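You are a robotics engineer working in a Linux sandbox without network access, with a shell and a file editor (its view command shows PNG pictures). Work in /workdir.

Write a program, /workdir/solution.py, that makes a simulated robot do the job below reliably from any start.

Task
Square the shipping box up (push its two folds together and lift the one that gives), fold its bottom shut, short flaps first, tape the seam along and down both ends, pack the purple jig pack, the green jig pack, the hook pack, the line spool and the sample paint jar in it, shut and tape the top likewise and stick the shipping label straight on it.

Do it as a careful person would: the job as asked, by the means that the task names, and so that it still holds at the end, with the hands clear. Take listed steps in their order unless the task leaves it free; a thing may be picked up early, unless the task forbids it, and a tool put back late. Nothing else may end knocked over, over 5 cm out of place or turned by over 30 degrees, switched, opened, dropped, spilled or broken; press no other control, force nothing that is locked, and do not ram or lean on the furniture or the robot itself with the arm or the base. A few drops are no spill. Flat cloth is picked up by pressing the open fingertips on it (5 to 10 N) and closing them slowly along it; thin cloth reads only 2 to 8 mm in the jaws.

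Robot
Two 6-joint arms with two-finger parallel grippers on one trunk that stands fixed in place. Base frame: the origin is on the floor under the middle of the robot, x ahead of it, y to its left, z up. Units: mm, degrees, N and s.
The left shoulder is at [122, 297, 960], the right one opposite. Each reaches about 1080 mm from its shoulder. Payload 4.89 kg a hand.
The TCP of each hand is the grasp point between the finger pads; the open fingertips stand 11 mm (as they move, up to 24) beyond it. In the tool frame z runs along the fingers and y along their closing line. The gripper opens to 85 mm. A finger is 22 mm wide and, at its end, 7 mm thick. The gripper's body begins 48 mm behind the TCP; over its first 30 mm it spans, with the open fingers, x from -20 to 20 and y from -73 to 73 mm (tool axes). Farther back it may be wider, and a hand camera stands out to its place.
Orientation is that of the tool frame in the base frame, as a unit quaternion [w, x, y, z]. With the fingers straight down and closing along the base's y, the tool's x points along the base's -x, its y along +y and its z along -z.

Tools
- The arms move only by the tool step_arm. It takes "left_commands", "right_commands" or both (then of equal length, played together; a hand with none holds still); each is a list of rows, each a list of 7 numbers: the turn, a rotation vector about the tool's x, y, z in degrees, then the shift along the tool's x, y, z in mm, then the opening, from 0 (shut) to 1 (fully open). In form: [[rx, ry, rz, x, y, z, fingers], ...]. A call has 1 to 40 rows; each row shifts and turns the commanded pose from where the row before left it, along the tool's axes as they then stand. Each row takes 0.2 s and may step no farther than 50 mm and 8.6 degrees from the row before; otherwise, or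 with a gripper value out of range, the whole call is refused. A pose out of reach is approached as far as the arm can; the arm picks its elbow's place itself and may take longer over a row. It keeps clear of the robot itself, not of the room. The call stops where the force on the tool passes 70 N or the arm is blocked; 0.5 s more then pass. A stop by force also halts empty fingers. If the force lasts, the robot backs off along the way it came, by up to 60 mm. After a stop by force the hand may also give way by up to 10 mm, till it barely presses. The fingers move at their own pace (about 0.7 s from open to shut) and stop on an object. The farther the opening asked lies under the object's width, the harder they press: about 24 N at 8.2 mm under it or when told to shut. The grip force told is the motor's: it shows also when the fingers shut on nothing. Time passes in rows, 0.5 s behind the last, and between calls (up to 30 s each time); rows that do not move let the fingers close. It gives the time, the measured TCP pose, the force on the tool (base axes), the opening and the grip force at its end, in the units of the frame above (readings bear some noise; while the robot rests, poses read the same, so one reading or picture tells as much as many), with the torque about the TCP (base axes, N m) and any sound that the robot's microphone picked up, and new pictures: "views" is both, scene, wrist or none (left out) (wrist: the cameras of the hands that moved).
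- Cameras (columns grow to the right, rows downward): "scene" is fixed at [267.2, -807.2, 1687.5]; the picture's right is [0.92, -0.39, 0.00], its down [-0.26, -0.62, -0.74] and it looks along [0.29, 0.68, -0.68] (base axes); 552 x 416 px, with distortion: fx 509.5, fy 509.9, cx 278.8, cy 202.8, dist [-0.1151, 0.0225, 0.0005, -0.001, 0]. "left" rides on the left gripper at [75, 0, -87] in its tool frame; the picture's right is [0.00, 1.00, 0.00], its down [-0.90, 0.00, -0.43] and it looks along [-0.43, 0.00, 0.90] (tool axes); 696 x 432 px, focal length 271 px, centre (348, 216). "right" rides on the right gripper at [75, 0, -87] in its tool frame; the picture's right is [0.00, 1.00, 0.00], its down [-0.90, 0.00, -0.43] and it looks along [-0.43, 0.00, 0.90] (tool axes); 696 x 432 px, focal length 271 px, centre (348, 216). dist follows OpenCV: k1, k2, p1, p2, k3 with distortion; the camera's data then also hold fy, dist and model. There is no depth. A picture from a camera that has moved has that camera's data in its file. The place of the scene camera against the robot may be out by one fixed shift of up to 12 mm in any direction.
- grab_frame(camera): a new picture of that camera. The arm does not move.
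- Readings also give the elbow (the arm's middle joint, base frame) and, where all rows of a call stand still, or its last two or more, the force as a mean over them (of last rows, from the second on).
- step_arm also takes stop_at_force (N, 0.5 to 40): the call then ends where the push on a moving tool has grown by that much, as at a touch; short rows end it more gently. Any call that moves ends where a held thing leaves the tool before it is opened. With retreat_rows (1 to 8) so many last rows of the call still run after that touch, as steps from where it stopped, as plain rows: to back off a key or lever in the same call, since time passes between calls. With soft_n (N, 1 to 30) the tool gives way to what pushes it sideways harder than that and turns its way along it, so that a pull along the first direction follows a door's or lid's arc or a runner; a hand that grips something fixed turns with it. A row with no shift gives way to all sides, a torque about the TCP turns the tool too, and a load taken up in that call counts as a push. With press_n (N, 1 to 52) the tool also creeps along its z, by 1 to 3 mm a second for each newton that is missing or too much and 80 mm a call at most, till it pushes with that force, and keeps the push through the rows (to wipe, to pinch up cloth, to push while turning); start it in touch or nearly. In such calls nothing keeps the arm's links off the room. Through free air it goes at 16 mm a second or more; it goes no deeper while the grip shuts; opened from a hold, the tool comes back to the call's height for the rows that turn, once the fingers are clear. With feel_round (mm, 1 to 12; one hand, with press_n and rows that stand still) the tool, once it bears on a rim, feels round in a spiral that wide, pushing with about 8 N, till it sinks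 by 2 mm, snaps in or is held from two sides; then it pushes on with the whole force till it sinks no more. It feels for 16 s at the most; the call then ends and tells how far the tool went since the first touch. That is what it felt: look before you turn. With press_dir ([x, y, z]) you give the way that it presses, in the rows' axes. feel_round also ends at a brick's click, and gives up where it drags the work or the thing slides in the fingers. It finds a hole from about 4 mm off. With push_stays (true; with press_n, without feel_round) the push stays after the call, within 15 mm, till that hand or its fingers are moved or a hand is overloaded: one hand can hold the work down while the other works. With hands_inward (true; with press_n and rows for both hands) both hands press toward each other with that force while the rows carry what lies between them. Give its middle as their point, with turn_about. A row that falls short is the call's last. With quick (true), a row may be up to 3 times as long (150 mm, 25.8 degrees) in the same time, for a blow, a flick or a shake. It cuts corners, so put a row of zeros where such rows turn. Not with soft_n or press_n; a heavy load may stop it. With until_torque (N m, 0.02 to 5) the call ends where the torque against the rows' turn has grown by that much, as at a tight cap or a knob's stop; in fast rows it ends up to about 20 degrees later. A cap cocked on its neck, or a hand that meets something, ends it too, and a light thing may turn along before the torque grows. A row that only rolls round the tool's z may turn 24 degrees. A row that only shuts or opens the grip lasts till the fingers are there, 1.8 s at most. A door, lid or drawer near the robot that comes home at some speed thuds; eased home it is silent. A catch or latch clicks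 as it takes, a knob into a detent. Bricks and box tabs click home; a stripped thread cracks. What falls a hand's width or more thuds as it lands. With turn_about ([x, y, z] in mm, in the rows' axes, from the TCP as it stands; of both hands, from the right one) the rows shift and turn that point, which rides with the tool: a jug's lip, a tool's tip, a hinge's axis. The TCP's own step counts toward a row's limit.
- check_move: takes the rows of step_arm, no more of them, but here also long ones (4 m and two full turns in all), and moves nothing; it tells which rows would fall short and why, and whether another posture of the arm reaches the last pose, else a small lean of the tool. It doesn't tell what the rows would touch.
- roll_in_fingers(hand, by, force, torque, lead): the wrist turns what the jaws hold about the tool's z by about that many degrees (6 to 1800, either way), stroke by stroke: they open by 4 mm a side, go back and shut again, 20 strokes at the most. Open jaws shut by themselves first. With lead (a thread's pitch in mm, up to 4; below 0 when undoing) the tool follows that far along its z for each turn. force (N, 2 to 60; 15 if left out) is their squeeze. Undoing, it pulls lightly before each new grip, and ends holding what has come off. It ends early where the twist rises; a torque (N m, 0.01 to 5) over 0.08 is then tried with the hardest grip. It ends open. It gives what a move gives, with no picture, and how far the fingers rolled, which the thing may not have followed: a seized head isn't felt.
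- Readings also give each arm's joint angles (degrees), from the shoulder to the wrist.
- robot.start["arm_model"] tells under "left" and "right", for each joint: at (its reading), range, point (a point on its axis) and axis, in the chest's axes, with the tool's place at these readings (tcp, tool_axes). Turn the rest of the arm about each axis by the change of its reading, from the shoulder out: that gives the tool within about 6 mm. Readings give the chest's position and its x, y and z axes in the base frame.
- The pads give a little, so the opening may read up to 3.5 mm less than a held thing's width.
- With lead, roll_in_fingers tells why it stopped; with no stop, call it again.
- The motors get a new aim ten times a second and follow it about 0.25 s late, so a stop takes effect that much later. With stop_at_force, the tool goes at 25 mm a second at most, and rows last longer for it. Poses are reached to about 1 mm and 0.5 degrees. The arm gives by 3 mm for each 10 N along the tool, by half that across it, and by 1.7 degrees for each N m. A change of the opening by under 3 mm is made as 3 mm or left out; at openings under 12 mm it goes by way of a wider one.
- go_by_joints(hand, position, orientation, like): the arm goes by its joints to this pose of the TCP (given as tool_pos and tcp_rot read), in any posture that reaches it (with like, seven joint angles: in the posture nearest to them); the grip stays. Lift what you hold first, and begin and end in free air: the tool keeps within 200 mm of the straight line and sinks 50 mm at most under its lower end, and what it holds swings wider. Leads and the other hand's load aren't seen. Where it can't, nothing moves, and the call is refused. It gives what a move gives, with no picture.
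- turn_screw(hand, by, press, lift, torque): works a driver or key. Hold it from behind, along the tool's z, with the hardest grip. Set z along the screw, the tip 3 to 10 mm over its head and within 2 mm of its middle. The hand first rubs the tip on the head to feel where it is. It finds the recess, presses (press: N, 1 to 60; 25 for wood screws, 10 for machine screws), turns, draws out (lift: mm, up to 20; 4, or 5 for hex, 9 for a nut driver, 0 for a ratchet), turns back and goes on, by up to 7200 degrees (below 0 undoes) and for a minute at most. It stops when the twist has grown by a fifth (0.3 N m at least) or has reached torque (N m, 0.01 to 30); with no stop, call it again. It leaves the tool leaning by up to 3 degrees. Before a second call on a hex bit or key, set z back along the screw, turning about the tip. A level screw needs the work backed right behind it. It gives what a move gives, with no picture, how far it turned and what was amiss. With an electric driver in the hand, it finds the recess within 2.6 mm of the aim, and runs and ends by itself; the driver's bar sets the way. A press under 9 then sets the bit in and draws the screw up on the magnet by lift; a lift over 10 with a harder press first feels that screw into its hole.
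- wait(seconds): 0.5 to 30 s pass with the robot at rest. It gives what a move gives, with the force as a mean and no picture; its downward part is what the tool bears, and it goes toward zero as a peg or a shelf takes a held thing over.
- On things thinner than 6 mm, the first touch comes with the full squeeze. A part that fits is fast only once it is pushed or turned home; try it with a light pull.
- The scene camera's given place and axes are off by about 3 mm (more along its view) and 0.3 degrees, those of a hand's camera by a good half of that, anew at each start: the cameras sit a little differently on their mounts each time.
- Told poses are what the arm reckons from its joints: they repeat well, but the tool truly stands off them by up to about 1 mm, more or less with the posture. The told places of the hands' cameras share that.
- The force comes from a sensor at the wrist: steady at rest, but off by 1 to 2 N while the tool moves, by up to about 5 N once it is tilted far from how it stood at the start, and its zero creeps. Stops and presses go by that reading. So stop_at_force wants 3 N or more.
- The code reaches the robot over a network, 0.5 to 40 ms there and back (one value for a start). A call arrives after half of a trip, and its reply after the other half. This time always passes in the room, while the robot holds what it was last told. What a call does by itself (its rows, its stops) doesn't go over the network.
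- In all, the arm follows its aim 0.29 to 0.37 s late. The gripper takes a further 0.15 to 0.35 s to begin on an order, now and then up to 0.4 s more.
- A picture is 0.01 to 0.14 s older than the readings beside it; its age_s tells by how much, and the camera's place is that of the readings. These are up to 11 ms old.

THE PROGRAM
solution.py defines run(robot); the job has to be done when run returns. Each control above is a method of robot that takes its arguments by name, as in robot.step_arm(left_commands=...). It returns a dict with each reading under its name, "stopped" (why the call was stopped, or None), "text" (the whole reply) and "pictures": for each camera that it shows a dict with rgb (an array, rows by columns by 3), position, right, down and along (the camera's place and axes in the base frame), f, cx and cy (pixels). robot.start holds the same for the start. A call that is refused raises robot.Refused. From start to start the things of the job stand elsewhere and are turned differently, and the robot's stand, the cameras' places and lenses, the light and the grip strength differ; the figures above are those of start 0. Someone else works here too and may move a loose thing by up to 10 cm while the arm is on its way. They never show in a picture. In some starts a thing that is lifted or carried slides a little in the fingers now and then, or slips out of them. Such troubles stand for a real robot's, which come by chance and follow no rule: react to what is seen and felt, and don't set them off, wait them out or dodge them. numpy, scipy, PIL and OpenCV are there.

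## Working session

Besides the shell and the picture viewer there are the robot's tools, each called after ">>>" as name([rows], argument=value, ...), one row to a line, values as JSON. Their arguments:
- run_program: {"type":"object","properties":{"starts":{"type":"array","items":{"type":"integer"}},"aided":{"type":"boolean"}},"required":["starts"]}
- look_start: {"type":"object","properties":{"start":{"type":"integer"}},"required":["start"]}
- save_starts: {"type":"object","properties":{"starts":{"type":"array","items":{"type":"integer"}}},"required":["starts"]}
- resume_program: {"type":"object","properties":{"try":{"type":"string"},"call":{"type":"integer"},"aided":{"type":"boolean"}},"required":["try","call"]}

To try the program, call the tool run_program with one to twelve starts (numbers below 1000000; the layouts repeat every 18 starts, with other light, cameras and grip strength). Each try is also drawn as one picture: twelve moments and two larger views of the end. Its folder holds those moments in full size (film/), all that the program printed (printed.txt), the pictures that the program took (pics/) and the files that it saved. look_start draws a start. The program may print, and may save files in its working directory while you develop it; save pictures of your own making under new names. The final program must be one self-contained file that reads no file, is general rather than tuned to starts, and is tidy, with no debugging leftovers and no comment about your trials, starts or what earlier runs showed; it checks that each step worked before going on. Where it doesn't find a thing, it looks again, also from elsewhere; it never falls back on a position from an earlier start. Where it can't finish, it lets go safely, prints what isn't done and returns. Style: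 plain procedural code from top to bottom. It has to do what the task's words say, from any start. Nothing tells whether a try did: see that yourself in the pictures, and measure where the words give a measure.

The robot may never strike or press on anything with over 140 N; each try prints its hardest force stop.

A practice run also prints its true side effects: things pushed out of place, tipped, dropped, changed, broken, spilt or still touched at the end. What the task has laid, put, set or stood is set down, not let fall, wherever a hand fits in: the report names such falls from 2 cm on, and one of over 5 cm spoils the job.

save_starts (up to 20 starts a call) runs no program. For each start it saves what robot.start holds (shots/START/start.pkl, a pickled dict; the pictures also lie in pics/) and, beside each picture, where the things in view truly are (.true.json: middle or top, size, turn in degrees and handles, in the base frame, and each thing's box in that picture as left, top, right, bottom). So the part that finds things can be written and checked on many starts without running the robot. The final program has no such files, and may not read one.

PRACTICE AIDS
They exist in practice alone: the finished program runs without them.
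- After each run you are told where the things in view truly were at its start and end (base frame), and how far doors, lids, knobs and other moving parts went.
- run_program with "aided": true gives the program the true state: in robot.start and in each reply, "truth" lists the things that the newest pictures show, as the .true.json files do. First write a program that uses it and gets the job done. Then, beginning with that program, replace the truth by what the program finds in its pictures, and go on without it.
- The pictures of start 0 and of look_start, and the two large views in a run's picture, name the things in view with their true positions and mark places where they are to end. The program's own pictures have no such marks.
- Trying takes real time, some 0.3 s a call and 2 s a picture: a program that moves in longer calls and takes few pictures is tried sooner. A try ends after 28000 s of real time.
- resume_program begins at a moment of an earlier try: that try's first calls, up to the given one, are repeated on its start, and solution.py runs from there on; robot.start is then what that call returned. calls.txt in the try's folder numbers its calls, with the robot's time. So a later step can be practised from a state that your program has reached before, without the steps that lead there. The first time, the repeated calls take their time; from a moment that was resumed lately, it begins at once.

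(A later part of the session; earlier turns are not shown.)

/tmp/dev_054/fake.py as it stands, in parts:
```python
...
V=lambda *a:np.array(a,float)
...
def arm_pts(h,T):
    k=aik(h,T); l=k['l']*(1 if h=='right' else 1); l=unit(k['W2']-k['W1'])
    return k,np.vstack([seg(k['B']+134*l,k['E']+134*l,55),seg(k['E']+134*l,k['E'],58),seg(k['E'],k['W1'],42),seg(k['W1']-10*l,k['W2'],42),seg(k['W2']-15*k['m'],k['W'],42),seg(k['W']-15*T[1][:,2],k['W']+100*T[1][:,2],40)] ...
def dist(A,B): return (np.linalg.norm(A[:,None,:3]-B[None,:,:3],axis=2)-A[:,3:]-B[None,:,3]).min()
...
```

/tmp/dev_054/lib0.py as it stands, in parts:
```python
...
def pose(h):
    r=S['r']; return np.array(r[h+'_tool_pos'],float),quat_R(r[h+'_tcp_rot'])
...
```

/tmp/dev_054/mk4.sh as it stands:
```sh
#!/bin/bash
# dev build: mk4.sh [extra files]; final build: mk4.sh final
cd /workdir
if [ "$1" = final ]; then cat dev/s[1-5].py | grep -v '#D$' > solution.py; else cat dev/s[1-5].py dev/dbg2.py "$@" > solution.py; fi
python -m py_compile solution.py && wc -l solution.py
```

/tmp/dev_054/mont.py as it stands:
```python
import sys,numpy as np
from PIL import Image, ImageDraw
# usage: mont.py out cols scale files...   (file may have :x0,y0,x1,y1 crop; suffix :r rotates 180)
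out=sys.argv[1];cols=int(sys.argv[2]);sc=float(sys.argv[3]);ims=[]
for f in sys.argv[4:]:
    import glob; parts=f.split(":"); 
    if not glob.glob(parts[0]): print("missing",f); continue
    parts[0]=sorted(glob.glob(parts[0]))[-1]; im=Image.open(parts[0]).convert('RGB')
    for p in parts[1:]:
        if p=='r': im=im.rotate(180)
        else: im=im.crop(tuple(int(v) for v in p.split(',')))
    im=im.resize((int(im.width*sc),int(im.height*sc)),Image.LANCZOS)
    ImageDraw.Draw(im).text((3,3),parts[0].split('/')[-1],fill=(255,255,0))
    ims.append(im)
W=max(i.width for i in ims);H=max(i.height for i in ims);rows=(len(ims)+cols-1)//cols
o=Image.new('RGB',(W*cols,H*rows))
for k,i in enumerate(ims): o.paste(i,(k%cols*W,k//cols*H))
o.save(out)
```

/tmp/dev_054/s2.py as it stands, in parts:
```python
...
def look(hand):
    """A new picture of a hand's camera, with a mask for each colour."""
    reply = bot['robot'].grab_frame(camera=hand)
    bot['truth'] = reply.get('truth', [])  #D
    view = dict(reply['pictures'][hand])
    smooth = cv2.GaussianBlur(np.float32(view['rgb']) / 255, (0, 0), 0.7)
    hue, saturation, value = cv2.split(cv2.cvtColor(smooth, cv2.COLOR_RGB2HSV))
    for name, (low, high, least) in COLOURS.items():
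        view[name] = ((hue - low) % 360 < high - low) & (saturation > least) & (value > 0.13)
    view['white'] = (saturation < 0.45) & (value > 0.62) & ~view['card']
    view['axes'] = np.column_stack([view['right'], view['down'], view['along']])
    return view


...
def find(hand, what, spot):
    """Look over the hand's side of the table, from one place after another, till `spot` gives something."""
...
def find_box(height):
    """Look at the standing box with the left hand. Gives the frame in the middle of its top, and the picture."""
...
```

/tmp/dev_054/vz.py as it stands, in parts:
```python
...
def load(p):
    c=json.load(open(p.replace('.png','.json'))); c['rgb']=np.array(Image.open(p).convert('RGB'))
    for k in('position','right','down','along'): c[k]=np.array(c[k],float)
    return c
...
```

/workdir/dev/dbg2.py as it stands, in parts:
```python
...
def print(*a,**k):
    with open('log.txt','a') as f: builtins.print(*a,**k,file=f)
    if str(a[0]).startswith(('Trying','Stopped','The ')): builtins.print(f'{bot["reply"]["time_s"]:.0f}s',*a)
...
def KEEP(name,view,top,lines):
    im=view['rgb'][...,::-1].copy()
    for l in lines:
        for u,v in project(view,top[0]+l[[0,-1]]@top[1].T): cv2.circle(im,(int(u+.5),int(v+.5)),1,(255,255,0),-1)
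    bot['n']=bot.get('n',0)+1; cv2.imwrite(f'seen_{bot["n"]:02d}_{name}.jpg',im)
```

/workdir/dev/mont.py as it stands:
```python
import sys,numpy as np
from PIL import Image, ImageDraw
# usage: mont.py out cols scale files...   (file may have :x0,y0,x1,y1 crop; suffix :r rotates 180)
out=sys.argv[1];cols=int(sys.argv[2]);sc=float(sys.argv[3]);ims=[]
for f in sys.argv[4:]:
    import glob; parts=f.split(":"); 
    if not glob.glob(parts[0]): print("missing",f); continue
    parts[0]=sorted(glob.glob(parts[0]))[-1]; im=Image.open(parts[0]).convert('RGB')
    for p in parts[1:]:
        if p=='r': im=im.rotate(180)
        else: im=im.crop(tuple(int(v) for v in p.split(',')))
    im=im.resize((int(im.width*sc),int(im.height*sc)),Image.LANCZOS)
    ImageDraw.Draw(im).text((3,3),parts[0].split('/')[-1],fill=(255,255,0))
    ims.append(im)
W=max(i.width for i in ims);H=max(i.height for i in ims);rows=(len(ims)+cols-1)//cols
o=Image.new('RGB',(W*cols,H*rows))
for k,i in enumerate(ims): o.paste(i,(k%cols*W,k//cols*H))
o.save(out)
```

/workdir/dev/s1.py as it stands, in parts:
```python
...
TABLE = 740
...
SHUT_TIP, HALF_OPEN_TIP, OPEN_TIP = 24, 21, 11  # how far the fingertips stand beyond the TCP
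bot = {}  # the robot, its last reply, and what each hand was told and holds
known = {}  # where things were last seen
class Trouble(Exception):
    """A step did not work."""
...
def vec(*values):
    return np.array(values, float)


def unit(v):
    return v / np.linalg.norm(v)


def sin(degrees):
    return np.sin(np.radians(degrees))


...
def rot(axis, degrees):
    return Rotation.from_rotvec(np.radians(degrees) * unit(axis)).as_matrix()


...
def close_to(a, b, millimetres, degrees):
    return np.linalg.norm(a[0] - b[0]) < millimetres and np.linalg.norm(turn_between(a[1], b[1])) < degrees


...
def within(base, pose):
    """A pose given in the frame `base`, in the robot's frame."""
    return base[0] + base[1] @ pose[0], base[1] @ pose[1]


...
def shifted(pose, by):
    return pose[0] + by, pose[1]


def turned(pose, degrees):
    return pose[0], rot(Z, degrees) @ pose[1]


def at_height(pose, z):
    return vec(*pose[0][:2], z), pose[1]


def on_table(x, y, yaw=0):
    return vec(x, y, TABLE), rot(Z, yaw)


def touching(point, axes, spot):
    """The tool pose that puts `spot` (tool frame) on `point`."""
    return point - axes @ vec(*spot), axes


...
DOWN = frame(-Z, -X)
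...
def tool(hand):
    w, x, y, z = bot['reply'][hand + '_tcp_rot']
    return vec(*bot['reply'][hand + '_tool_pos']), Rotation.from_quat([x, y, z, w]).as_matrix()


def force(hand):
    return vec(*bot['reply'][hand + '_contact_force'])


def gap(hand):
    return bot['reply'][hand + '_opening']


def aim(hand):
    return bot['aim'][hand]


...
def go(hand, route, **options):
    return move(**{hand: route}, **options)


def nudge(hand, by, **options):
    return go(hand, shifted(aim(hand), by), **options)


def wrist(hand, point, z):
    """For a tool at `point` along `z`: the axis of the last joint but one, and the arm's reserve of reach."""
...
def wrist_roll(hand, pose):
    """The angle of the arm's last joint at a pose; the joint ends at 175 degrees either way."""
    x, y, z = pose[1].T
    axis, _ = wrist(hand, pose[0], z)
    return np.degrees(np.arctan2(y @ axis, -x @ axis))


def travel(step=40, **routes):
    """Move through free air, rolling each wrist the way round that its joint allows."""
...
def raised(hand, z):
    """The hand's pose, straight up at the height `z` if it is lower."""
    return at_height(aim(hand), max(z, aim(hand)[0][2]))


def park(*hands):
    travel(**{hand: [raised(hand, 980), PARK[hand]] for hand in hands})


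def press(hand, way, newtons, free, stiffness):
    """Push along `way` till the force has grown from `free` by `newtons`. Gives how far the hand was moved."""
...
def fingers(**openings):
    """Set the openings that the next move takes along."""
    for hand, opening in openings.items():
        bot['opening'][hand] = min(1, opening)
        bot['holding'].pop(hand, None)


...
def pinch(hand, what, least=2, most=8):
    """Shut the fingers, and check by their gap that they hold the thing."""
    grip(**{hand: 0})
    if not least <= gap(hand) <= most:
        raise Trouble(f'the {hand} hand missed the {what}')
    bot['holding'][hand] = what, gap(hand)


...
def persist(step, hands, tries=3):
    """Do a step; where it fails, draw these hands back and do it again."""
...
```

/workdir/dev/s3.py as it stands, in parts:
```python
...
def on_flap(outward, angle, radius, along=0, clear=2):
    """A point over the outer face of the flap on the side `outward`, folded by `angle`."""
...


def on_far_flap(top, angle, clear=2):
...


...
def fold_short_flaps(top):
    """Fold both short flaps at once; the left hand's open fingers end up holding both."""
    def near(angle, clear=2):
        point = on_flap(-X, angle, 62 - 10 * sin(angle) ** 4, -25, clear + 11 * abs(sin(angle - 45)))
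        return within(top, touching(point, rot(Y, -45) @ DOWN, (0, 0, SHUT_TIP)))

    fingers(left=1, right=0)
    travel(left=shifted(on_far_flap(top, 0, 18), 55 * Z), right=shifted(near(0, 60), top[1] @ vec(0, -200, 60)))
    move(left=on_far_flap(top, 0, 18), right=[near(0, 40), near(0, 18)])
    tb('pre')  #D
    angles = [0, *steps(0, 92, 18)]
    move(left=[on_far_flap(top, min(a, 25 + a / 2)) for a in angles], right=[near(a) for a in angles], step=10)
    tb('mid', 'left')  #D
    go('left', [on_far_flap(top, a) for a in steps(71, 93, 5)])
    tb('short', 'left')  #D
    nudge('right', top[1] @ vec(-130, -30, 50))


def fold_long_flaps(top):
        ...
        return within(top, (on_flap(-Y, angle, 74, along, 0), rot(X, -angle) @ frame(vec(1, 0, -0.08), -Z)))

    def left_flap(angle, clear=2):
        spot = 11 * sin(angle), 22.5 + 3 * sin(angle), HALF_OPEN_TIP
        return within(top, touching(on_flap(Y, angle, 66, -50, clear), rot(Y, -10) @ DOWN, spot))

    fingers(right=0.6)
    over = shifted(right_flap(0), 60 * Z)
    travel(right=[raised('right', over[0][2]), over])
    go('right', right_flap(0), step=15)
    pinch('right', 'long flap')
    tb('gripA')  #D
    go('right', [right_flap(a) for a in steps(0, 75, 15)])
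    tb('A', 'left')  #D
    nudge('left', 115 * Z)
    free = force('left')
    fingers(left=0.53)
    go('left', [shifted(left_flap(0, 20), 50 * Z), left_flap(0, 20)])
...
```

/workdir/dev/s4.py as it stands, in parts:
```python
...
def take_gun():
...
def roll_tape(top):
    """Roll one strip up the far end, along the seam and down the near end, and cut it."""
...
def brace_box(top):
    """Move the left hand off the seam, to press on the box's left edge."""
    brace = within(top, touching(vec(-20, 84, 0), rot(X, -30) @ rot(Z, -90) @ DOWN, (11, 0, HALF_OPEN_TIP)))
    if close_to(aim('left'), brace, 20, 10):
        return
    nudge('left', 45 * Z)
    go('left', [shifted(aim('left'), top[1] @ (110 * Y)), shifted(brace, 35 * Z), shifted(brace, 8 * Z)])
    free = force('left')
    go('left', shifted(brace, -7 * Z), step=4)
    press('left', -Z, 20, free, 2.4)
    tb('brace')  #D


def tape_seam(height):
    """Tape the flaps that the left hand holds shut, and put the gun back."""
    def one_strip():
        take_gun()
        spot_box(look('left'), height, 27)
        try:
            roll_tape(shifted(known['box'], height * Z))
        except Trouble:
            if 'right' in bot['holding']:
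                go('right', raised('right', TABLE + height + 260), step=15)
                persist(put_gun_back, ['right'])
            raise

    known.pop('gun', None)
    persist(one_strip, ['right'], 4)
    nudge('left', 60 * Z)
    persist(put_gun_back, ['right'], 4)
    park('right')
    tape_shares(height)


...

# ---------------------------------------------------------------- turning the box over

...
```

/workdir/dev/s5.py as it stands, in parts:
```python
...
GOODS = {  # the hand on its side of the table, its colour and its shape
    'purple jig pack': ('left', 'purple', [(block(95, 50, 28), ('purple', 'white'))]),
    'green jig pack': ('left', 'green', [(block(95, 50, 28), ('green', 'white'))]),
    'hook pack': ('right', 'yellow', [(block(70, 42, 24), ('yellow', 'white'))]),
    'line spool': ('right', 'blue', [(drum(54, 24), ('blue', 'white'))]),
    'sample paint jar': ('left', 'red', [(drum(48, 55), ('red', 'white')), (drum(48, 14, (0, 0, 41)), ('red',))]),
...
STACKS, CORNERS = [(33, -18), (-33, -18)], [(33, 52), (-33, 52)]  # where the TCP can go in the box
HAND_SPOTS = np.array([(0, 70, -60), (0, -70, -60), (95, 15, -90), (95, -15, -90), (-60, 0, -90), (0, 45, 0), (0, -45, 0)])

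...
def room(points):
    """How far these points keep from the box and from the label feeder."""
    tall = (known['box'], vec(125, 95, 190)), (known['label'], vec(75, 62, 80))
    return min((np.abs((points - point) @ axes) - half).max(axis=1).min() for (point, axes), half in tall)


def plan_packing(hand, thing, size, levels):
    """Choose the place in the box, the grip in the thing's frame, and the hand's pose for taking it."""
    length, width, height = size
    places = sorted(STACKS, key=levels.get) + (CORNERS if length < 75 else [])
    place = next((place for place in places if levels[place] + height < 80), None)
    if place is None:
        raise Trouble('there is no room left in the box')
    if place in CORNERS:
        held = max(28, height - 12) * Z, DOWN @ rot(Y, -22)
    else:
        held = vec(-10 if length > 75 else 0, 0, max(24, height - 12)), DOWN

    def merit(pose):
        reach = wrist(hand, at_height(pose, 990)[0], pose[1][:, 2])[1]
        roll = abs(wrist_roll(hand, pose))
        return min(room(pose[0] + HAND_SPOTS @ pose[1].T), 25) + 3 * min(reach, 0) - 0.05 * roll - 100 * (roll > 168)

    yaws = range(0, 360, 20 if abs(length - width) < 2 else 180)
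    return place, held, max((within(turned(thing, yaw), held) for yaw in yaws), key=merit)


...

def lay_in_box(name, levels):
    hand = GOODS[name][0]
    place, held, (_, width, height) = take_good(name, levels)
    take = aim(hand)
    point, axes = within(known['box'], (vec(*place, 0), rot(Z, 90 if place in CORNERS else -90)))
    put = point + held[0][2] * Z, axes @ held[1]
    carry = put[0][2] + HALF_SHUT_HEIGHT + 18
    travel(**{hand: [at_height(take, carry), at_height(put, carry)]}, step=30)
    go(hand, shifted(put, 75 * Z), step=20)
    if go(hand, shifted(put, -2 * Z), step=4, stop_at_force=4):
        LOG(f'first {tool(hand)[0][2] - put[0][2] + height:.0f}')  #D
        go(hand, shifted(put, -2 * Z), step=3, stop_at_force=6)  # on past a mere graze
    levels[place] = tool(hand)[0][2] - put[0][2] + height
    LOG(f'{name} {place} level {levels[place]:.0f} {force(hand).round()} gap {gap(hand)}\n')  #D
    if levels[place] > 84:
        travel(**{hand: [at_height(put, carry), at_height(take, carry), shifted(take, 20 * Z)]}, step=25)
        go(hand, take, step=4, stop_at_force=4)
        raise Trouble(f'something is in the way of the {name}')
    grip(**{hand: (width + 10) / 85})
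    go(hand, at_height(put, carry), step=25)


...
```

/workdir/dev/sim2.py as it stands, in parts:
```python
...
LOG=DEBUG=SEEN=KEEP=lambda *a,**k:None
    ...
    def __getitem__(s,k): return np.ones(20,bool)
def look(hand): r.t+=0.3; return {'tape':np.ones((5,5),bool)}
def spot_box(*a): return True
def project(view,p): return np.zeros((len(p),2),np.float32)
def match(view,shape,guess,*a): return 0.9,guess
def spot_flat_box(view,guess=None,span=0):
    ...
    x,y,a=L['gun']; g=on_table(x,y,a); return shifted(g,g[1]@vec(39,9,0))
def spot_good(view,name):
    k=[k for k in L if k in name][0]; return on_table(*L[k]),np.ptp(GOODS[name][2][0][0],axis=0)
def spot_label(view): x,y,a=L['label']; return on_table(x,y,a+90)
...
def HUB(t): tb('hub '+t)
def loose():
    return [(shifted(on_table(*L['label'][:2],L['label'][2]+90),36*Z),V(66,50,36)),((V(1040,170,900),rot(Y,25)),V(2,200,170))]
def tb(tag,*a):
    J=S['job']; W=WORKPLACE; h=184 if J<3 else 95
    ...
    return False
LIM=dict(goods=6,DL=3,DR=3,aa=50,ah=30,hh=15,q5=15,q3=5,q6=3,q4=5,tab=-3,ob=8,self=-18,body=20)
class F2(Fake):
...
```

View /tmp/m.png

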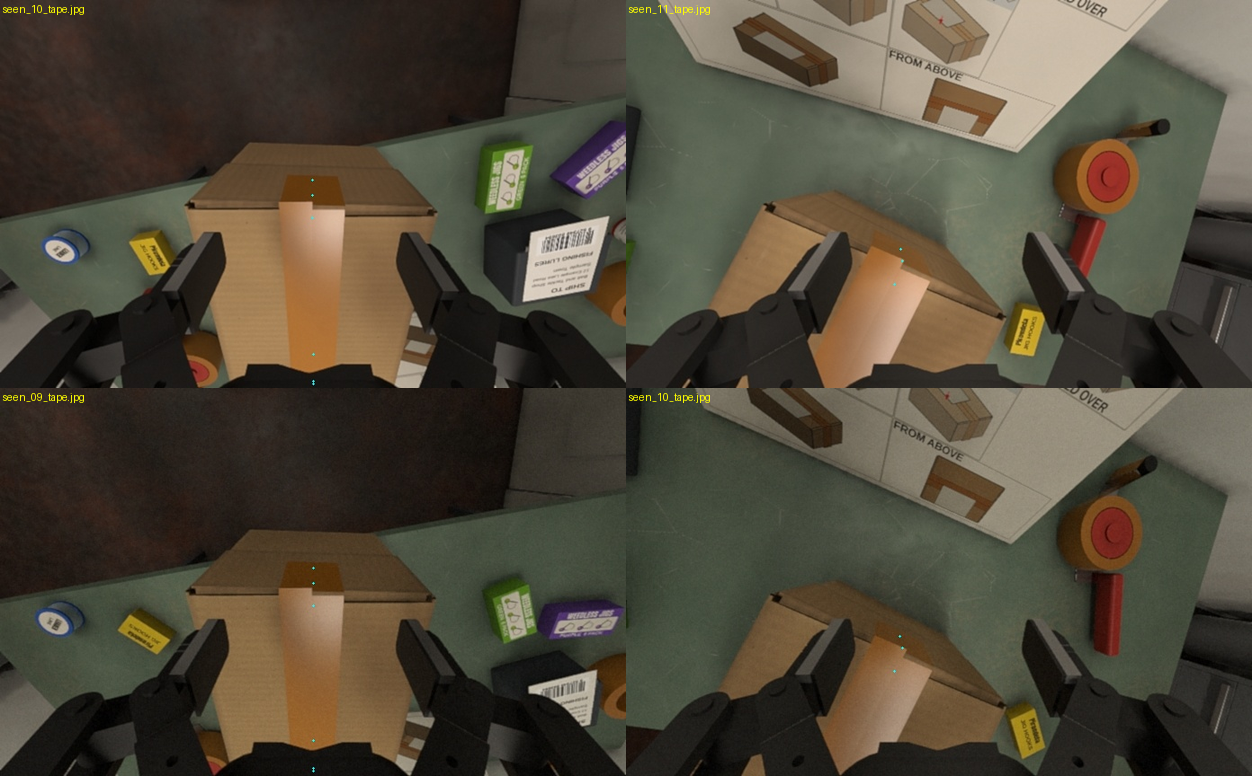

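```bash
cd /workdir; ls runs/061_start11/film runs/061_start11/*.jpg | tr '\n' ' '; python -c "
import json;d=json.load(open('shots/11/pics/'+sorted(f for f in __import__('os').listdir('shots/11/pics') if 'left' in f and 'true' in f)[0]))
for t in (d if isinstance(d,list) else d['things']):
    if 'label' in t['name'] or 'jig' in t['name']: print(t)
"; python dev/mont.py /tmp/m.png 2 0.9 runs/061_start11/seen_13_*.jpg runs/061_start11/seen_14_*.jpg
```

```text
runs/061_start11/seen_01_ngbox.jpg runs/061_start11/seen_02_inside.jpg runs/061_start11/seen_03_inside.jpg runs/061_start11/seen_04_pegun.jpg runs/061_start11/seen_05_pegun.jpg runs/061_start11/seen_06_inside.jpg runs/061_start11/seen_07_pegun.jpg runs/061_start11/seen_08_inside.jpg runs/061_start11/seen_09_tape.jpg runs/061_start11/seen_10_tape.jpg runs/061_start11/seen_11_inside.jpg runs/061_start11/seen_12_label.jpg runs/061_start11/seen_13_gpack.jpg runs/061_start11/seen_14_gpack.jpg runs/061_start11/seen_15_inside.jpg runs/061_start11/seen_16_gpack.jpg runs/061_start11/seen_17_gpack.jpg runs/061_start11/seen_18_inside.jpg runs/061_start11/seen_19_gpack.jpg runs/061_start11/seen_20_gpack.jpg runs/061_start11/seen_21_inside.jpg runs/061_start11/seen_22_gpack.jpg runs/061_start11/seen_23_gpack.jpg runs/061_start11/seen_24_inside.jpg runs/061_start11/seen_25_gpack.jpg runs/061_start11/seen_26_gpack.jpg runs/061_start11/seen_27_inside.jpg  runs/061_start11/film: 00_0s.png 01_24s.png 02_44s.png 03_82s.png 04_108s.png 05_138s.png 06_163s.png 07_217s.png 08_272s.png 09_339s.png 10_399s.png 11_471s.png {'name': 'jig pack', 'centre': [789.0, 484.0, 754.0], 'size': [95.0, 50.0, 28.0], 'yaw': 53.0, 'tilt': 0, 'foot_top_z': [740.0, 768.0], 'box': [322, 244, 384, 296]}
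{'name': 'jig pack', 'centre': [766.0, 649.0, 754.0], 'size': [95.0, 50.0, 28.0], 'yaw': 62.0, 'tilt': 0, 'foot_top_z': [740.0, 768.0], 'box': [417, 231, 485, 274]}
{'name': 'shipping label', 'centre': [905.0, 451.0, 815.0], 'size': [92.0, 130.0, 0.0], 'yaw': -102.0, 'tilt': 0, 'foot_top_z': [815.0, 816.0], 'box': [302, 314, 369, 373]}
{'name': 'label feeder', 'centre': [923.0, 448.0, 777.0], 'size': [120.0, 118.0, 75.0], 'yaw': -102.0, 'tilt': 0, 'foot_top_z': [740.0, 815.0], 'box': [295, 297, 372, 377]}
```

View /tmp/m.png

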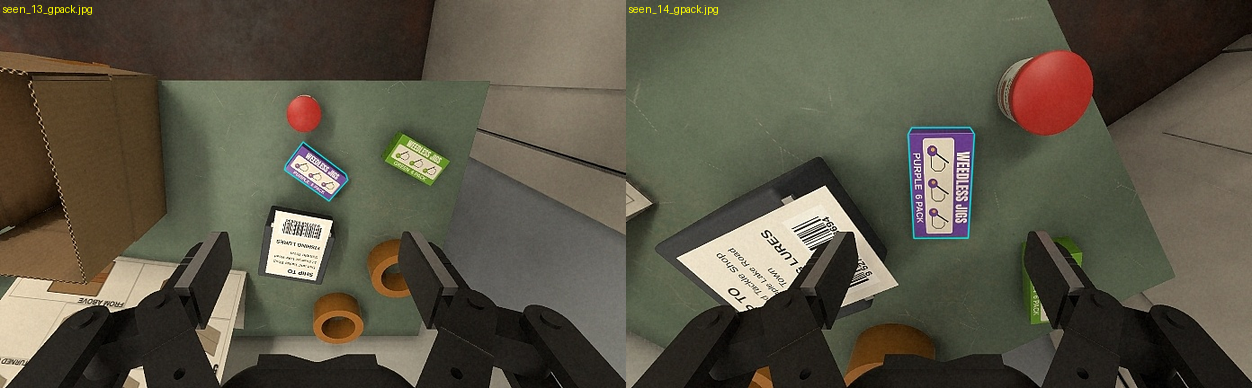

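```bash
cd /workdir; python - <<'E'
import json,glob,pickle,collections
names=collections.Counter()
for s in range(18):
    T={}
    for f in glob.glob(f'shots/{s}/pics/*.true.json'):
        d=json.load(open(f))
        for t in d:
            if 'box' in t['name']: continue
            T[(t['name'],tuple(t.get('centre',t.get('top'))))]=t
    for k,t in T.items(): names[(k[0],tuple(t.get('size',())))]+=1
print(names)
print(pickle.load(open('dev/layouts.pkl','rb'))[11])
E
python dev/mont.py /tmp/m.png 6 0.42 $(for s in $(seq 0 17); do ls shots/$s/pics/*scene.png; done)
```

```text
Traceback (most recent call last):
  File "<stdin>", line 8, in <module>
TypeError: string indices must be integers, not 'str'
```

```bash
cd /workdir; python - <<'E'
import json,glob,pickle,collections
names=collections.Counter()
for s in range(18):
    T={}
    for f in glob.glob(f'shots/{s}/pics/*.true.json'):
        d=json.load(open(f))
        for t in d['things']:
            if 'box' in t['name']: continue
            T[(t['name'],tuple(t.get('centre',t.get('top'))))]=t
    for k,t in T.items(): names[(k[0],tuple(t.get('size',())))]+=1
print(names)
print(pickle.load(open('dev/layouts.pkl','rb'))[11])
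E
```

```text
Counter({('jig pack', (95.0, 50.0, 28.0)): 36, ('hook pack', (70.0, 42.0, 24.0)): 18, ('line spool', (54.0, 54.0, 24.0)): 18, ('sample paint jar', (48.0, 48.0, 55.0)): 18, ('shipping label', (92.0, 130.0, 0.0)): 18, ('label feeder', (120.0, 118.0, 75.0)): 6})
{'flat': (np.float64(823.0), np.float64(359.6666666666667), np.float64(0.9476640223675815)), 'gun': (np.float64(948.1034639171438), np.float64(-237.49697308624002), np.float64(-3.9336952787200734)), 'purple': (789.0, 484.0, 53.0), 'green': (766.0, 649.0, 62.0), 'hook': (742.0, -149.0, 101.0), 'spool': (739.0, -242.0, 79.0), 'jar': (690.0, 465.0, 63.0), 'label': (905.0, 451.0, -102.0)}
```

View /tmp/m.png

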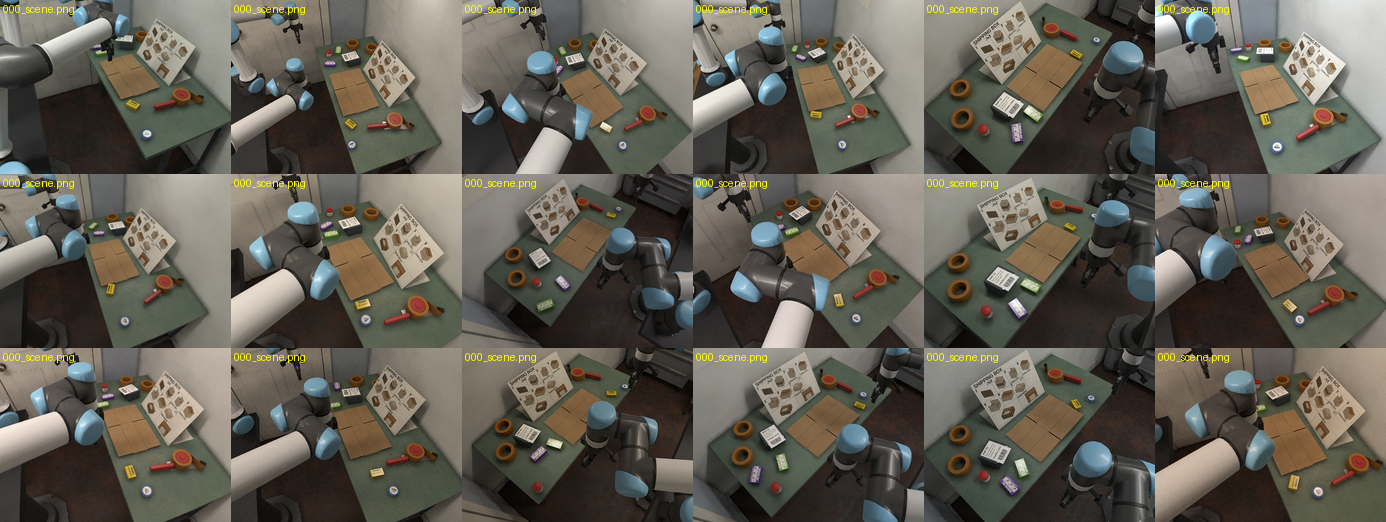

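```bash
cd /workdir; cat > dev/ed.py <<'E'
def sub(f,a,b):
    f='/workdir/dev/'+f; s=open(f).read(); assert s.count(a)==1,(f,a,s.count(a)); open(f,'w').write(s.replace(a,b))
def between(f,a,b,new):
    f='/workdir/dev/'+f; s=open(f).read(); assert s.count(a)==1,(f,a,s.count(a)); i=s.index(a); j=s.index(b,i+1); open(f,'w').write(s[:i]+new+s[j:])
E
python - <<'E'
exec(open('dev/ed.py').read())
between('s5.py','def plan_packing','def lay_in_box','''def hand_spots(pose):
    return pose[0] + HAND_SPOTS @ pose[1].T


def handiest(hand, poses):
    """The pose that leaves the hand most room and suits the arm best."""
    def merit(pose):
        reach = wrist(hand, at_height(pose, 990)[0], pose[1][:, 2])[1]
        roll = abs(wrist_roll(hand, pose))
        return min(room(hand_spots(pose)), 25) + 3 * min(reach, 0) - 0.05 * roll - 100 * (roll > 168)

    return max(poses, key=merit)


def plan_packing(hand, thing, size, levels):
    """Choose the place in the box, the grip in the thing's frame, and the hand's pose for taking it."""
    length, width, height = size
    places = sorted(STACKS, key=levels.get) + (CORNERS if length < 75 else [])
    place = next((place for place in places if levels[place] + height < 80), None)
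    if place is None:
        raise Trouble('there is no room left in the box')
    if place in CORNERS:
        held = max(28, height - 12) * Z, DOWN @ rot(Y, -22)
    else:
        held = vec(-10 if length > 75 else 0, 0, max(24, height - 12)), DOWN
    yaws = range(0, 360, 20 if abs(length - width) < 2 else 180)
    return place, held, handiest(hand, [within(turned(thing, yaw), held) for yaw in yaws])


def reach_round(hand, take, size):
    """Lower the open hand round a thing. Where something is in its way, gives on which side."""
    tightest = min(hand_spots(take), key=lambda spot: room([spot]))
    if room([tightest]) < 0:
        return tightest - take[0]
    fingers(**{hand: (size[1] + 22) / 85})
    travel(**{hand: at_height(take, TABLE + size[2] + 45)}, step=20)
    free = torque(hand)
    if go(hand, take, step=5, stop_at_force=6) and tool(hand)[0][2] > take[0][2] + 6:
        nudge(hand, -2 * Z)
        side = np.cross(Z, torque(hand) - free)
        LOG(f'touch {force(hand).round()} {(100 * side).round()}\\n')  #D
        nudge(hand, 70 * Z)
        return side


def slide_aside(hand, thing, size, side):
    """Draw a thing over the table with the fingertips, away from that side."""
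    on_top = handiest(hand, [within(turned(thing, yaw), ((size[2] + SHUT_TIP) * Z, DOWN)) for yaw in range(0, 360, 30)])
    fingers(**{hand: 0})
    travel(**{hand: [shifted(on_top, 70 * Z), shifted(on_top, 15 * Z)]})
    free = force(hand)
    go(hand, shifted(on_top, -4 * Z), step=4, stop_at_force=4)
    press(hand, -Z, 5, free, 3)
    nudge(hand, -28 * unit(side * (X + Y) + 1e-6 * X), step=5)
    fingers(**{hand: 0})
    nudge(hand, 40 * Z)


def take_good(name, levels):
    hand = GOODS[name][0]
    thing, size = find(hand, name, lambda view: spot_good(view, name))
    for _ in range(7):
        over = shifted(plan_packing(hand, thing, size, levels)[2], 100 * Z)
        fingers(**{hand: 1})
        travel(**{hand: [raised(hand, 970), at_height(over, 970), over] if not close_to(aim(hand), over, 15, 90) else over})
        found = spot_good(look(hand), name)
        if found is None:
            raise Trouble(f'the {name} was lost from sight')
        before, (thing, size) = thing, found
        place, held, take = plan_packing(hand, thing, size, levels)
        if np.linalg.norm(thing[0] - before[0]) < 12 and close_to(shifted(take, 100 * Z), over, 25, 45):
            side = reach_round(hand, take, size)
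            if side is None:
                pinch(hand, name, size[1] - 6, size[1] + 4)
                return place, held, size
            LOG(f'slide {side.round()}\\n')  #D
            slide_aside(hand, thing, size, side)
    raise Trouble(f'the hand finds no room round the {name}')


''')
sub('s5.py',"""    fingers(**{hand: 0})
    nudge(hand, 40 * Z)""","""    nudge(hand, 40 * Z)""")
sub('s1.py',"""def gap(hand):""","""def torque(hand):
    return vec(*bot['reply'][hand + '_torque'])


def gap(hand):""")
sub('s3.py',"""    travel(right=[raised('right', over[0][2]), over])
""","""    travel(right=[shifted(over, top[1] @ vec(15, -120, 0)), over])
""")
sub('s3.py',"""    nudge('right', top[1] @ vec(-130, -30, 50))""","""    go('right', [shifted(aim('right'), top[1] @ vec(-125, across, 40)) for across in (-30, -170)])""")
sub('sim2.py',"aa=50,ah=30","aa=66,ah=40")
sub('sim2.py',"""def spot_good(view,name):
    k=[k for k in L if k in name][0]; return""","""def slide_aside(hand,thing,size,side):
    print('slide',S['k'],side.round()); p=thing[0]-28*unit(side*(X+Y)); L[S['k']]=(p[0],p[1],L[S['k']][2])
def spot_good(view,name):
    k=S['k']=[k for k in L if k in name][0]; return""")
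sub('sim2.py',"""def loose():
    return [(shifted(on_table(*L['label'][:2],L['label'][2]+90),36*Z),V(66,50,36)),""","""def loose():
    f=on_table(*L['label'][:2],L['label'][2]+90)
    return [(shifted(f,74*Z),V(65,46,1)),(shifted(f,f[1]@V(18,0,37)),V(59,60,37)),""")
sub('sim2.py',"self=-18","self=-26")
E
python dev/sim2.py 2>&1 | grep -v "^The box\|^[0-9]* \[" | cut -c1-170
```

```text
0:open_tube:go('right', [under_wall(LYING, 36, 250), shifted(u
      obr 18x min 6@0 max 6
0:take_short_flap:travel(**{hand: [shifted(before, 70 * Z), before]}
      ah 18x min 39@0 max 39
0:stand_tube_up:move(**{hand: shifted(aim(hand), 75 * Z) for hand 
      DL 18x min 1@0 max 1
2:brace_box:nudge('left', 45 * Z)
      ah 18x min 34@0 max 34
2:roll_tape:go('right', roller(-end - 45, 4 - tail, 55), step=
      obr 18x min -4@0 max -4
4:lay_in_box:travel(**{hand: [at_height(take, carry), at_height
      DR 17x min 1@0 max 1
4:lay_in_box:go(hand, at_height(put, carry), step=25)
      DR 17x min 1@0 max 1
4:in_box:travel(**{hand: [raised(hand, over[0][2]), over]})
      DR 17x min 0@0 max 0
5:fold_short_flaps:move(left=[on_far_flap(top, min(a, 25 + a / 2)) fo
      obr 18x min 7@0 max 7
5:fold_short_flaps:go('left', [on_far_flap(top, a) for a in steps(71,
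      obr 18x min 7@0 max 7
6:brace_box:nudge('left', 45 * Z)
      ah 18x min 34@0 max 34
6:roll_tape:go('right', roller(-end - 45, 4 - tail, 55), step=
      obr 18x min -4@0 max -4
7:stick_label:travel(right=[shifted(hold(60), vec(0, -120, 60)),
      obr 18x min 5@0 max 5
0:fingertips_at_folds:move(left=left_tip(fold, 7), right=right_tip(fold,
      obl {3: 4, 4: 6}
0:open_tube:move(left=left_tip(fold, -13), right=right_tip(fol
      obl {3: 6, 4: 7}
0:open_tube:move(left=left_tip(fold, 0), right=right_tip(fold,
      obl {3: 8}
4:take_good:travel(**{hand: [raised(hand, 970), at_height(over
      obr {3: 8}
0:fingertips_at_folds:both(12, 16, step=6)  # going outward just over th
      goodsl {9: -7}
0:fingertips_at_folds:if both(10, 3, step=5, stop_at_force=8):
      goodsl {9: -7}
0:fingertips_at_folds:both(10, 1)
      goodsl {9: -5}
0:fingertips_at_folds:both(1, 1, step=4)  # this slides the box aside, w
      goodsl {9: -2}
4:reach_round:if go(hand, take, step=5, stop_at_force=6) and too
      obl {11: -4, 14: 1}
4:pinch:z = unit(z)
      obl {11: 1, 14: 3}
```

```bash
cd /workdir; python - <<'E'
exec(open('dev/ed.py').read())
sub('s5.py',"HAND_SPOTS = np.array([(0, 70, -60), (0, -70, -60), (95, 15, -90), (95, -15, -90), (-60, 0, -90), (0, 45, 0), (0, -45, 0)])",
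"HAND_SPOTS = np.array([(x, side * y, z) for x, y, z in ((0, 45, 0), (15, 68, -45), (-15, 68, -45), (95, 15, -90), (-60, 15, -90))\n                       for side in (-1, 1)])")
sub('s5.py',"tall = (known['box'], vec(125, 95, 190)), (known['label'], vec(75, 62, 80))","tall = (known['box'], vec(125, 95, 190)), (shifted(known['label'], known['label'][1] @ (6 * X)), vec(75, 62, 80))")
E
python dev/sim2.py 2>&1 | grep -v "^The box" | grep -A1 "slide\|reach_round\|take_good" | cut -c1-170
python - <<'E'
exec(open('/workdir/dev/sim2.py').read().split('LAY=')[0])
top=shifted(on_table(744,128,-11),95*Z)
Lp=on_far_flap(top,93)
point = on_flap(-X, 92, 62 - 10 * sin(92) ** 4, -25, 2 + 11 * abs(sin(92 - 45)))
R=within(top, touching(point, rot(Y, -45) @ DOWN, (0, 0, SHUT_TIP)))
def aa(R): 
    A=arm_pts('left',Lp)[1];B=arm_pts('right',R)[1]; return round(dist(A,B))
print('on flap',aa(R))
for k in (0,20,35,50,70): print(k,aa(shifted(R,top[1]@vec(-130,-30,50+k))))
print([aa(shifted(R,top[1]@vec(-125,y,40))) for y in (-30,-60,-100,-170)])
print([aa(shifted(R,top[1]@vec(-90,y,35))) for y in (-30,-60,-100,-170)])
E
```

```text
slide purple [ 63. -29.  45.]
11 [0, 81, 143, 233, 269, 433, 473, 563] 642 264
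--
slide purple [ 66. -21.  45.]
14 [0, 82, 144, 240, 275, 434, 475, 571] 650 265
--
4:take_good:travel(**{hand: [raised(hand, 970), at_height(over
      obr {3: 8}
--
0:fingertips_at_folds:both(1, 1, step=4)  # this slides the box aside, w
      goodsl {9: -2}
on flap 69
0 80
20 69
35 60
50 51
70 40
[90, 104, 129, 181]
[116, 129, 151, 199]
```

```bash
cd /workdir; python - <<'E'
exec(open('dev/ed.py').read())
between('s4.py','def tape_seam','# ---------------------------------------------------------------- turning','''def lay_strip(height):
    take_gun()
    spot_box(look('left'), height, 27)
    try:
        roll_tape(shifted(known['box'], height * Z))
    except Trouble:
        if 'right' in bot['holding']:
            go('right', raised('right', TABLE + height + 260), step=15)
            persist(put_gun_back, ['right'])
        raise


def tape_shows(height):
    """Whether a strip stands out from the card on the seam and on both ends, seen from before and behind the box."""
    top, _ = find_box(height)
    lines = [np.linspace(*ends, 20) for ends in (((-110, 0, 0), (110, 0, 0)), ((-124, 0, -10), (-124, 0, -42)),
                                                 ((124, 0, -10), (124, 0, -42)))]
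    shown = np.zeros((3, 20), bool)
    for faces, pose in (((0, 1), (vec(-130, 0, 70), DOWN)), ((0, 2), (vec(150, 0, 60), rot(Y, -25) @ rot(Z, -150) @ DOWN))):
        travel(left=within(top, pose))
        view = look('left')
        for face in faces:
            pixels = project(view, top[0] + (lines[face] + np.outer((-8, -42, 42), Y)[:, None]) @ top[1].T)
            strip, *beside = cv2.remap(view['saturation'], pixels, None, cv2.INTER_LINEAR)
            shown[face] |= np.abs(strip - beside).min(axis=0) > 0.05
        KEEP('tape', view, top, lines)  #D
    LOG(f'tape shares {shown.mean(axis=1).tolist()}\\n')  #D
    return shown.mean(axis=1).min() > 0.35


def tape_seam(height):
    """Tape the flaps that the left hand holds shut, and put the gun back."""
    known.pop('gun', None)
    for attempt in range(2):
        if attempt:
            print('Trying again, as the tape does not show on the seam and on both ends.')
            brace_box(shifted(known['box'], height * Z))
        persist(lambda: lay_strip(height), ['right'], 4)
        nudge('left', 60 * Z)
        persist(put_gun_back, ['right'], 4)
        park('right')
        if tape_shows(height):
            return
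    raise Trouble('the tape does not show on the seam and on both ends')


''')
sub('s4.py',"""    go('left', [shifted(aim('left'), top[1] @ (110 * Y)), shifted(brace, 35 * Z), shifted(brace, 8 * Z)])""",
"""    travel(left=[shifted(aim('left'), top[1] @ (110 * Y)), shifted(brace, 35 * Z), shifted(brace, 8 * Z)])""")
sub('s2.py',"""    view['axes'] =""","""    view['saturation'] = np.float32(saturation * (value > 0.13))
    view['axes'] =""")
sub('sim2.py',"return {'tape':np.ones((5,5),bool)}","return {'saturation':np.float32(np.eye(5))}")
sub('sim2.py',"def project(view,p): return np.zeros((len(p),2),np.float32)","def project(view,p):\n    o=np.zeros((*p.shape[:-1],2),np.float32); o[1:,:,0]=2; return o")
E
python dev/sim2.py 11 2>&1 | cut -c1-170 | grep -A1 "brace\|The\|Stop\|Error"; dev/mk4.sh
```

```text
The box is packed, taped and labelled.
11 [0, 81, 143, 233, 269, 434, 474, 564] 643 264
--
2:brace_box:nudge('left', 45 * Z)
      ah {11: 34}
--
6:brace_box:nudge('left', 45 * Z)
      ah {11: 34}
1244 solution.py
```

>>> run_program(starts=[11,14], aided=true)

```text
start 11: the program ran to its end; ended at 737 s after 354 calls; force stops 0; side effects: wo purple broken; wo label is still touched; picture: runs/062_start11/film.png
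truly, at the start (base frame, mm): shipping box middle [824.0, 240.0, 742.0], turned -90.0 degrees; jig pack middle [789.0, 484.0, 754.0], turned 53.0 degrees; shipping box inside top [784.0, 240.0, 833.0], turned -90.0 degrees; jig pack middle [766.0, 649.0, 754.0], turned 62.0 degrees; hook pack middle [742.0, -149.0, 752.0], turned 101.0 degrees; line spool middle [739.0, -242.0, 752.0], turned 79.0 degrees; sample paint jar middle [690.0, 465.0, 767.0], turned 63.0 degrees; shipping label middle [905.0, 451.0, 815.0], turned -102.0 degrees; shipping box left bottom flap middle [737.0, 270.0, 749.0], turned to 0.0 degrees (shut 90.0, open 0.0); shipping box front bottom flap middle [733.0, 240.0, 742.0], turned to 0.0 degrees (shut 90.0, open 0.0); shipping box left wall middle [824.0, 270.0, 749.0], turned to 2.0 degrees (shut 90.0, open 0.0); label feeder middle [923.0, 448.0, 777.0], turned -102.0 degrees; shipping box back bottom flap middle [733.0, 60.0, 752.0], turned to 0.0 degrees (shut 90.0, open 0.0)
truly, at the end (base frame, mm): shipping box middle [735.0, 33.0, 787.0], turned 168.0 degrees; shipping label middle [616.0, 476.0, 1021.0], turned -1.0 degrees; shipping box front top flap middle [744.0, 77.0, 833.0], turned to 90.2 degrees (shut 90.0, open 0.0); label feeder middle [923.0, 448.0, 777.0], turned -102.0 degrees; shipping box back wall middle [766.0, 214.0, 787.0], turned to 92.0 degrees (shut 90.0, open 0.0); shipping box back top flap middle [757.0, 169.0, 833.0], turned to 90.2 degrees (shut 90.0, open 0.0); shipping box right top flap middle [676.0, 140.0, 829.0], turned to 89.9 degrees (shut 90.0, open 0.0)
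truly, parts that move: shipping box left bottom flap turns from 90 (shut) to 0 (open) degrees: 0 at the start, -0.3 to 135.7 on the way, 89.7 at the end; shipping box front bottom flap turns from 90 (shut) to 0 (open) degrees: 0 at the start, -1.4 to 90.3 on the way, 90 at the end; shipping box left wall turns from 90 (shut) to 0 (open) degrees: 2 at the start, 2 to 133 on the way, 88 at the end; shipping box back bottom flap turns from 90 (shut) to 0 (open) degrees: 0 at the start, -0.4 to 90.3 on the way, 90 at the end; shipping box right bottom flap turns from 90 (shut) to 0 (open) degrees: -0 at the start, -0.5 to 133.9 on the way, 89.7 at the end; shipping box left top flap turns from 90 (shut) to 0 (open) degrees: 0 at the start, 0 to 90.3 on the way, 89.9 at the end; shipping box front top flap turns from 90 (shut) to 0 (open) degrees: 0 at the start, 0 to 90.3 on the way, 90.2 at the end; shipping box right wall turns from 90 (shut) to 0 (open) degrees: 2 at the start, 2 to 133 on the way, 88 at the end
709s Trying again, as the label slipped out of the left hand.
723s Trying again, as the label is not to be seen.
734s Stopped, as the label is not to be seen. Not done: labelling.

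start 14: the program ran to its end; ended at 705 s after 287 calls; force stops 0; side effects: none; picture: runs/062_start14/film.png
truly, at the start (base frame, mm): shipping box middle [834.0, 238.0, 742.0], turned -94.0 degrees; jig pack middle [835.0, 537.0, 754.0], turned 85.0 degrees; shipping box inside top [794.0, 241.0, 833.0], turned -94.0 degrees; jig pack middle [800.0, 428.0, 754.0], turned 18.0 degrees; hook pack middle [734.0, -152.0, 752.0], turned -145.0 degrees; line spool middle [686.0, -281.0, 752.0], turned -53.0 degrees; sample paint jar middle [698.0, 687.0, 767.0], turned 52.0 degrees; shipping label middle [954.0, 488.0, 815.0], turned -79.0 degrees; shipping box back bottom flap middle [731.0, 64.0, 752.0], turned to 0.0 degrees (shut 90.0, open 0.0); shipping box right bottom flap middle [733.0, 34.0, 745.0], turned to -0.0 degrees (shut 90.0, open 0.0); shipping box back wall middle [822.0, 58.0, 752.0], turned to 178.0 degrees (shut 90.0, open 0.0); shipping box left bottom flap middle [749.0, 274.0, 749.0], turned to 0.0 degrees (shut 90.0, open 0.0); shipping box front bottom flap middle [743.0, 244.0, 742.0], turned to 0.0 degrees (shut 90.0, open 0.0)
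truly, at the end (base frame, mm): shipping box middle [734.0, 37.0, 787.0], turned 169.0 degrees; jig pack middle [812.0, 545.0, 754.0], turned 88.0 degrees; jig pack middle [800.0, 428.0, 754.0], turned 18.0 degrees; hook pack middle [734.0, -152.0, 752.0], turned -145.0 degrees; line spool middle [686.0, -281.0, 752.0], turned -53.0 degrees; sample paint jar middle [698.0, 687.0, 767.0], turned 52.0 degrees; shipping label middle [954.0, 488.0, 815.0], turned -79.0 degrees; shipping box front top flap middle [734.0, 38.0, 879.0], turned to 0.5 degrees (shut 90.0, open 0.0); shipping box back top flap middle [762.0, 218.0, 879.0], turned to 0.8 degrees (shut 90.0, open 0.0); shipping box right top flap middle [629.0, 151.0, 875.0], turned to 0.0 degrees (shut 90.0, open 0.0); shipping box back wall middle [762.0, 219.0, 787.0], turned to 92.1 degrees (shut 90.0, open 0.0)
truly, parts that move: shipping box back bottom flap turns from 90 (shut) to 0 (open) degrees: 0 at the start, -0.4 to 90.3 on the way, 90.2 at the end; shipping box right bottom flap turns from 90 (shut) to 0 (open) degrees: -0 at the start, -0.6 to 136.1 on the way, 90 at the end; shipping box back wall turns from 90 (shut) to 0 (open) degrees: 178 at the start, 46.5 to 178 on the way, 92.1 at the end; shipping box left bottom flap turns from 90 (shut) to 0 (open) degrees: 0 at the start, -0.7 to 136.9 on the way, 90 at the end; shipping box front bottom flap turns from 90 (shut) to 0 (open) degrees: 0 at the start, -1.4 to 90.3 on the way, 90.2 at the end; shipping box left wall turns from 90 (shut) to 0 (open) degrees: 2 at the start, 2 to 133.5 on the way, 87.9 at the end; shipping box left top flap turns from 90 (shut) to 0 (open) degrees: 0 at the start, 0 to 0 on the way, 0 at the end; shipping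 box back top flap turns from 90 (shut) to 0 (open) degrees: 0 at the start, -0.7 to 0.9 on the way, 0.8 at the end
400s Trying again, as the hand finds no room round the purple jig pack.
470s Trying again, as the hand finds no room round the purple jig pack.
540s Trying again, as the hand finds no room round the purple jig pack.
616s Trying again, as the hand finds no room round the purple jig pack.
686s Trying again, as the hand finds no room round the purple jig pack.
701s Stopped, as the purple jig pack could not be put in the box. Not done: packing, shutting the top, taping the top, labelling.
```

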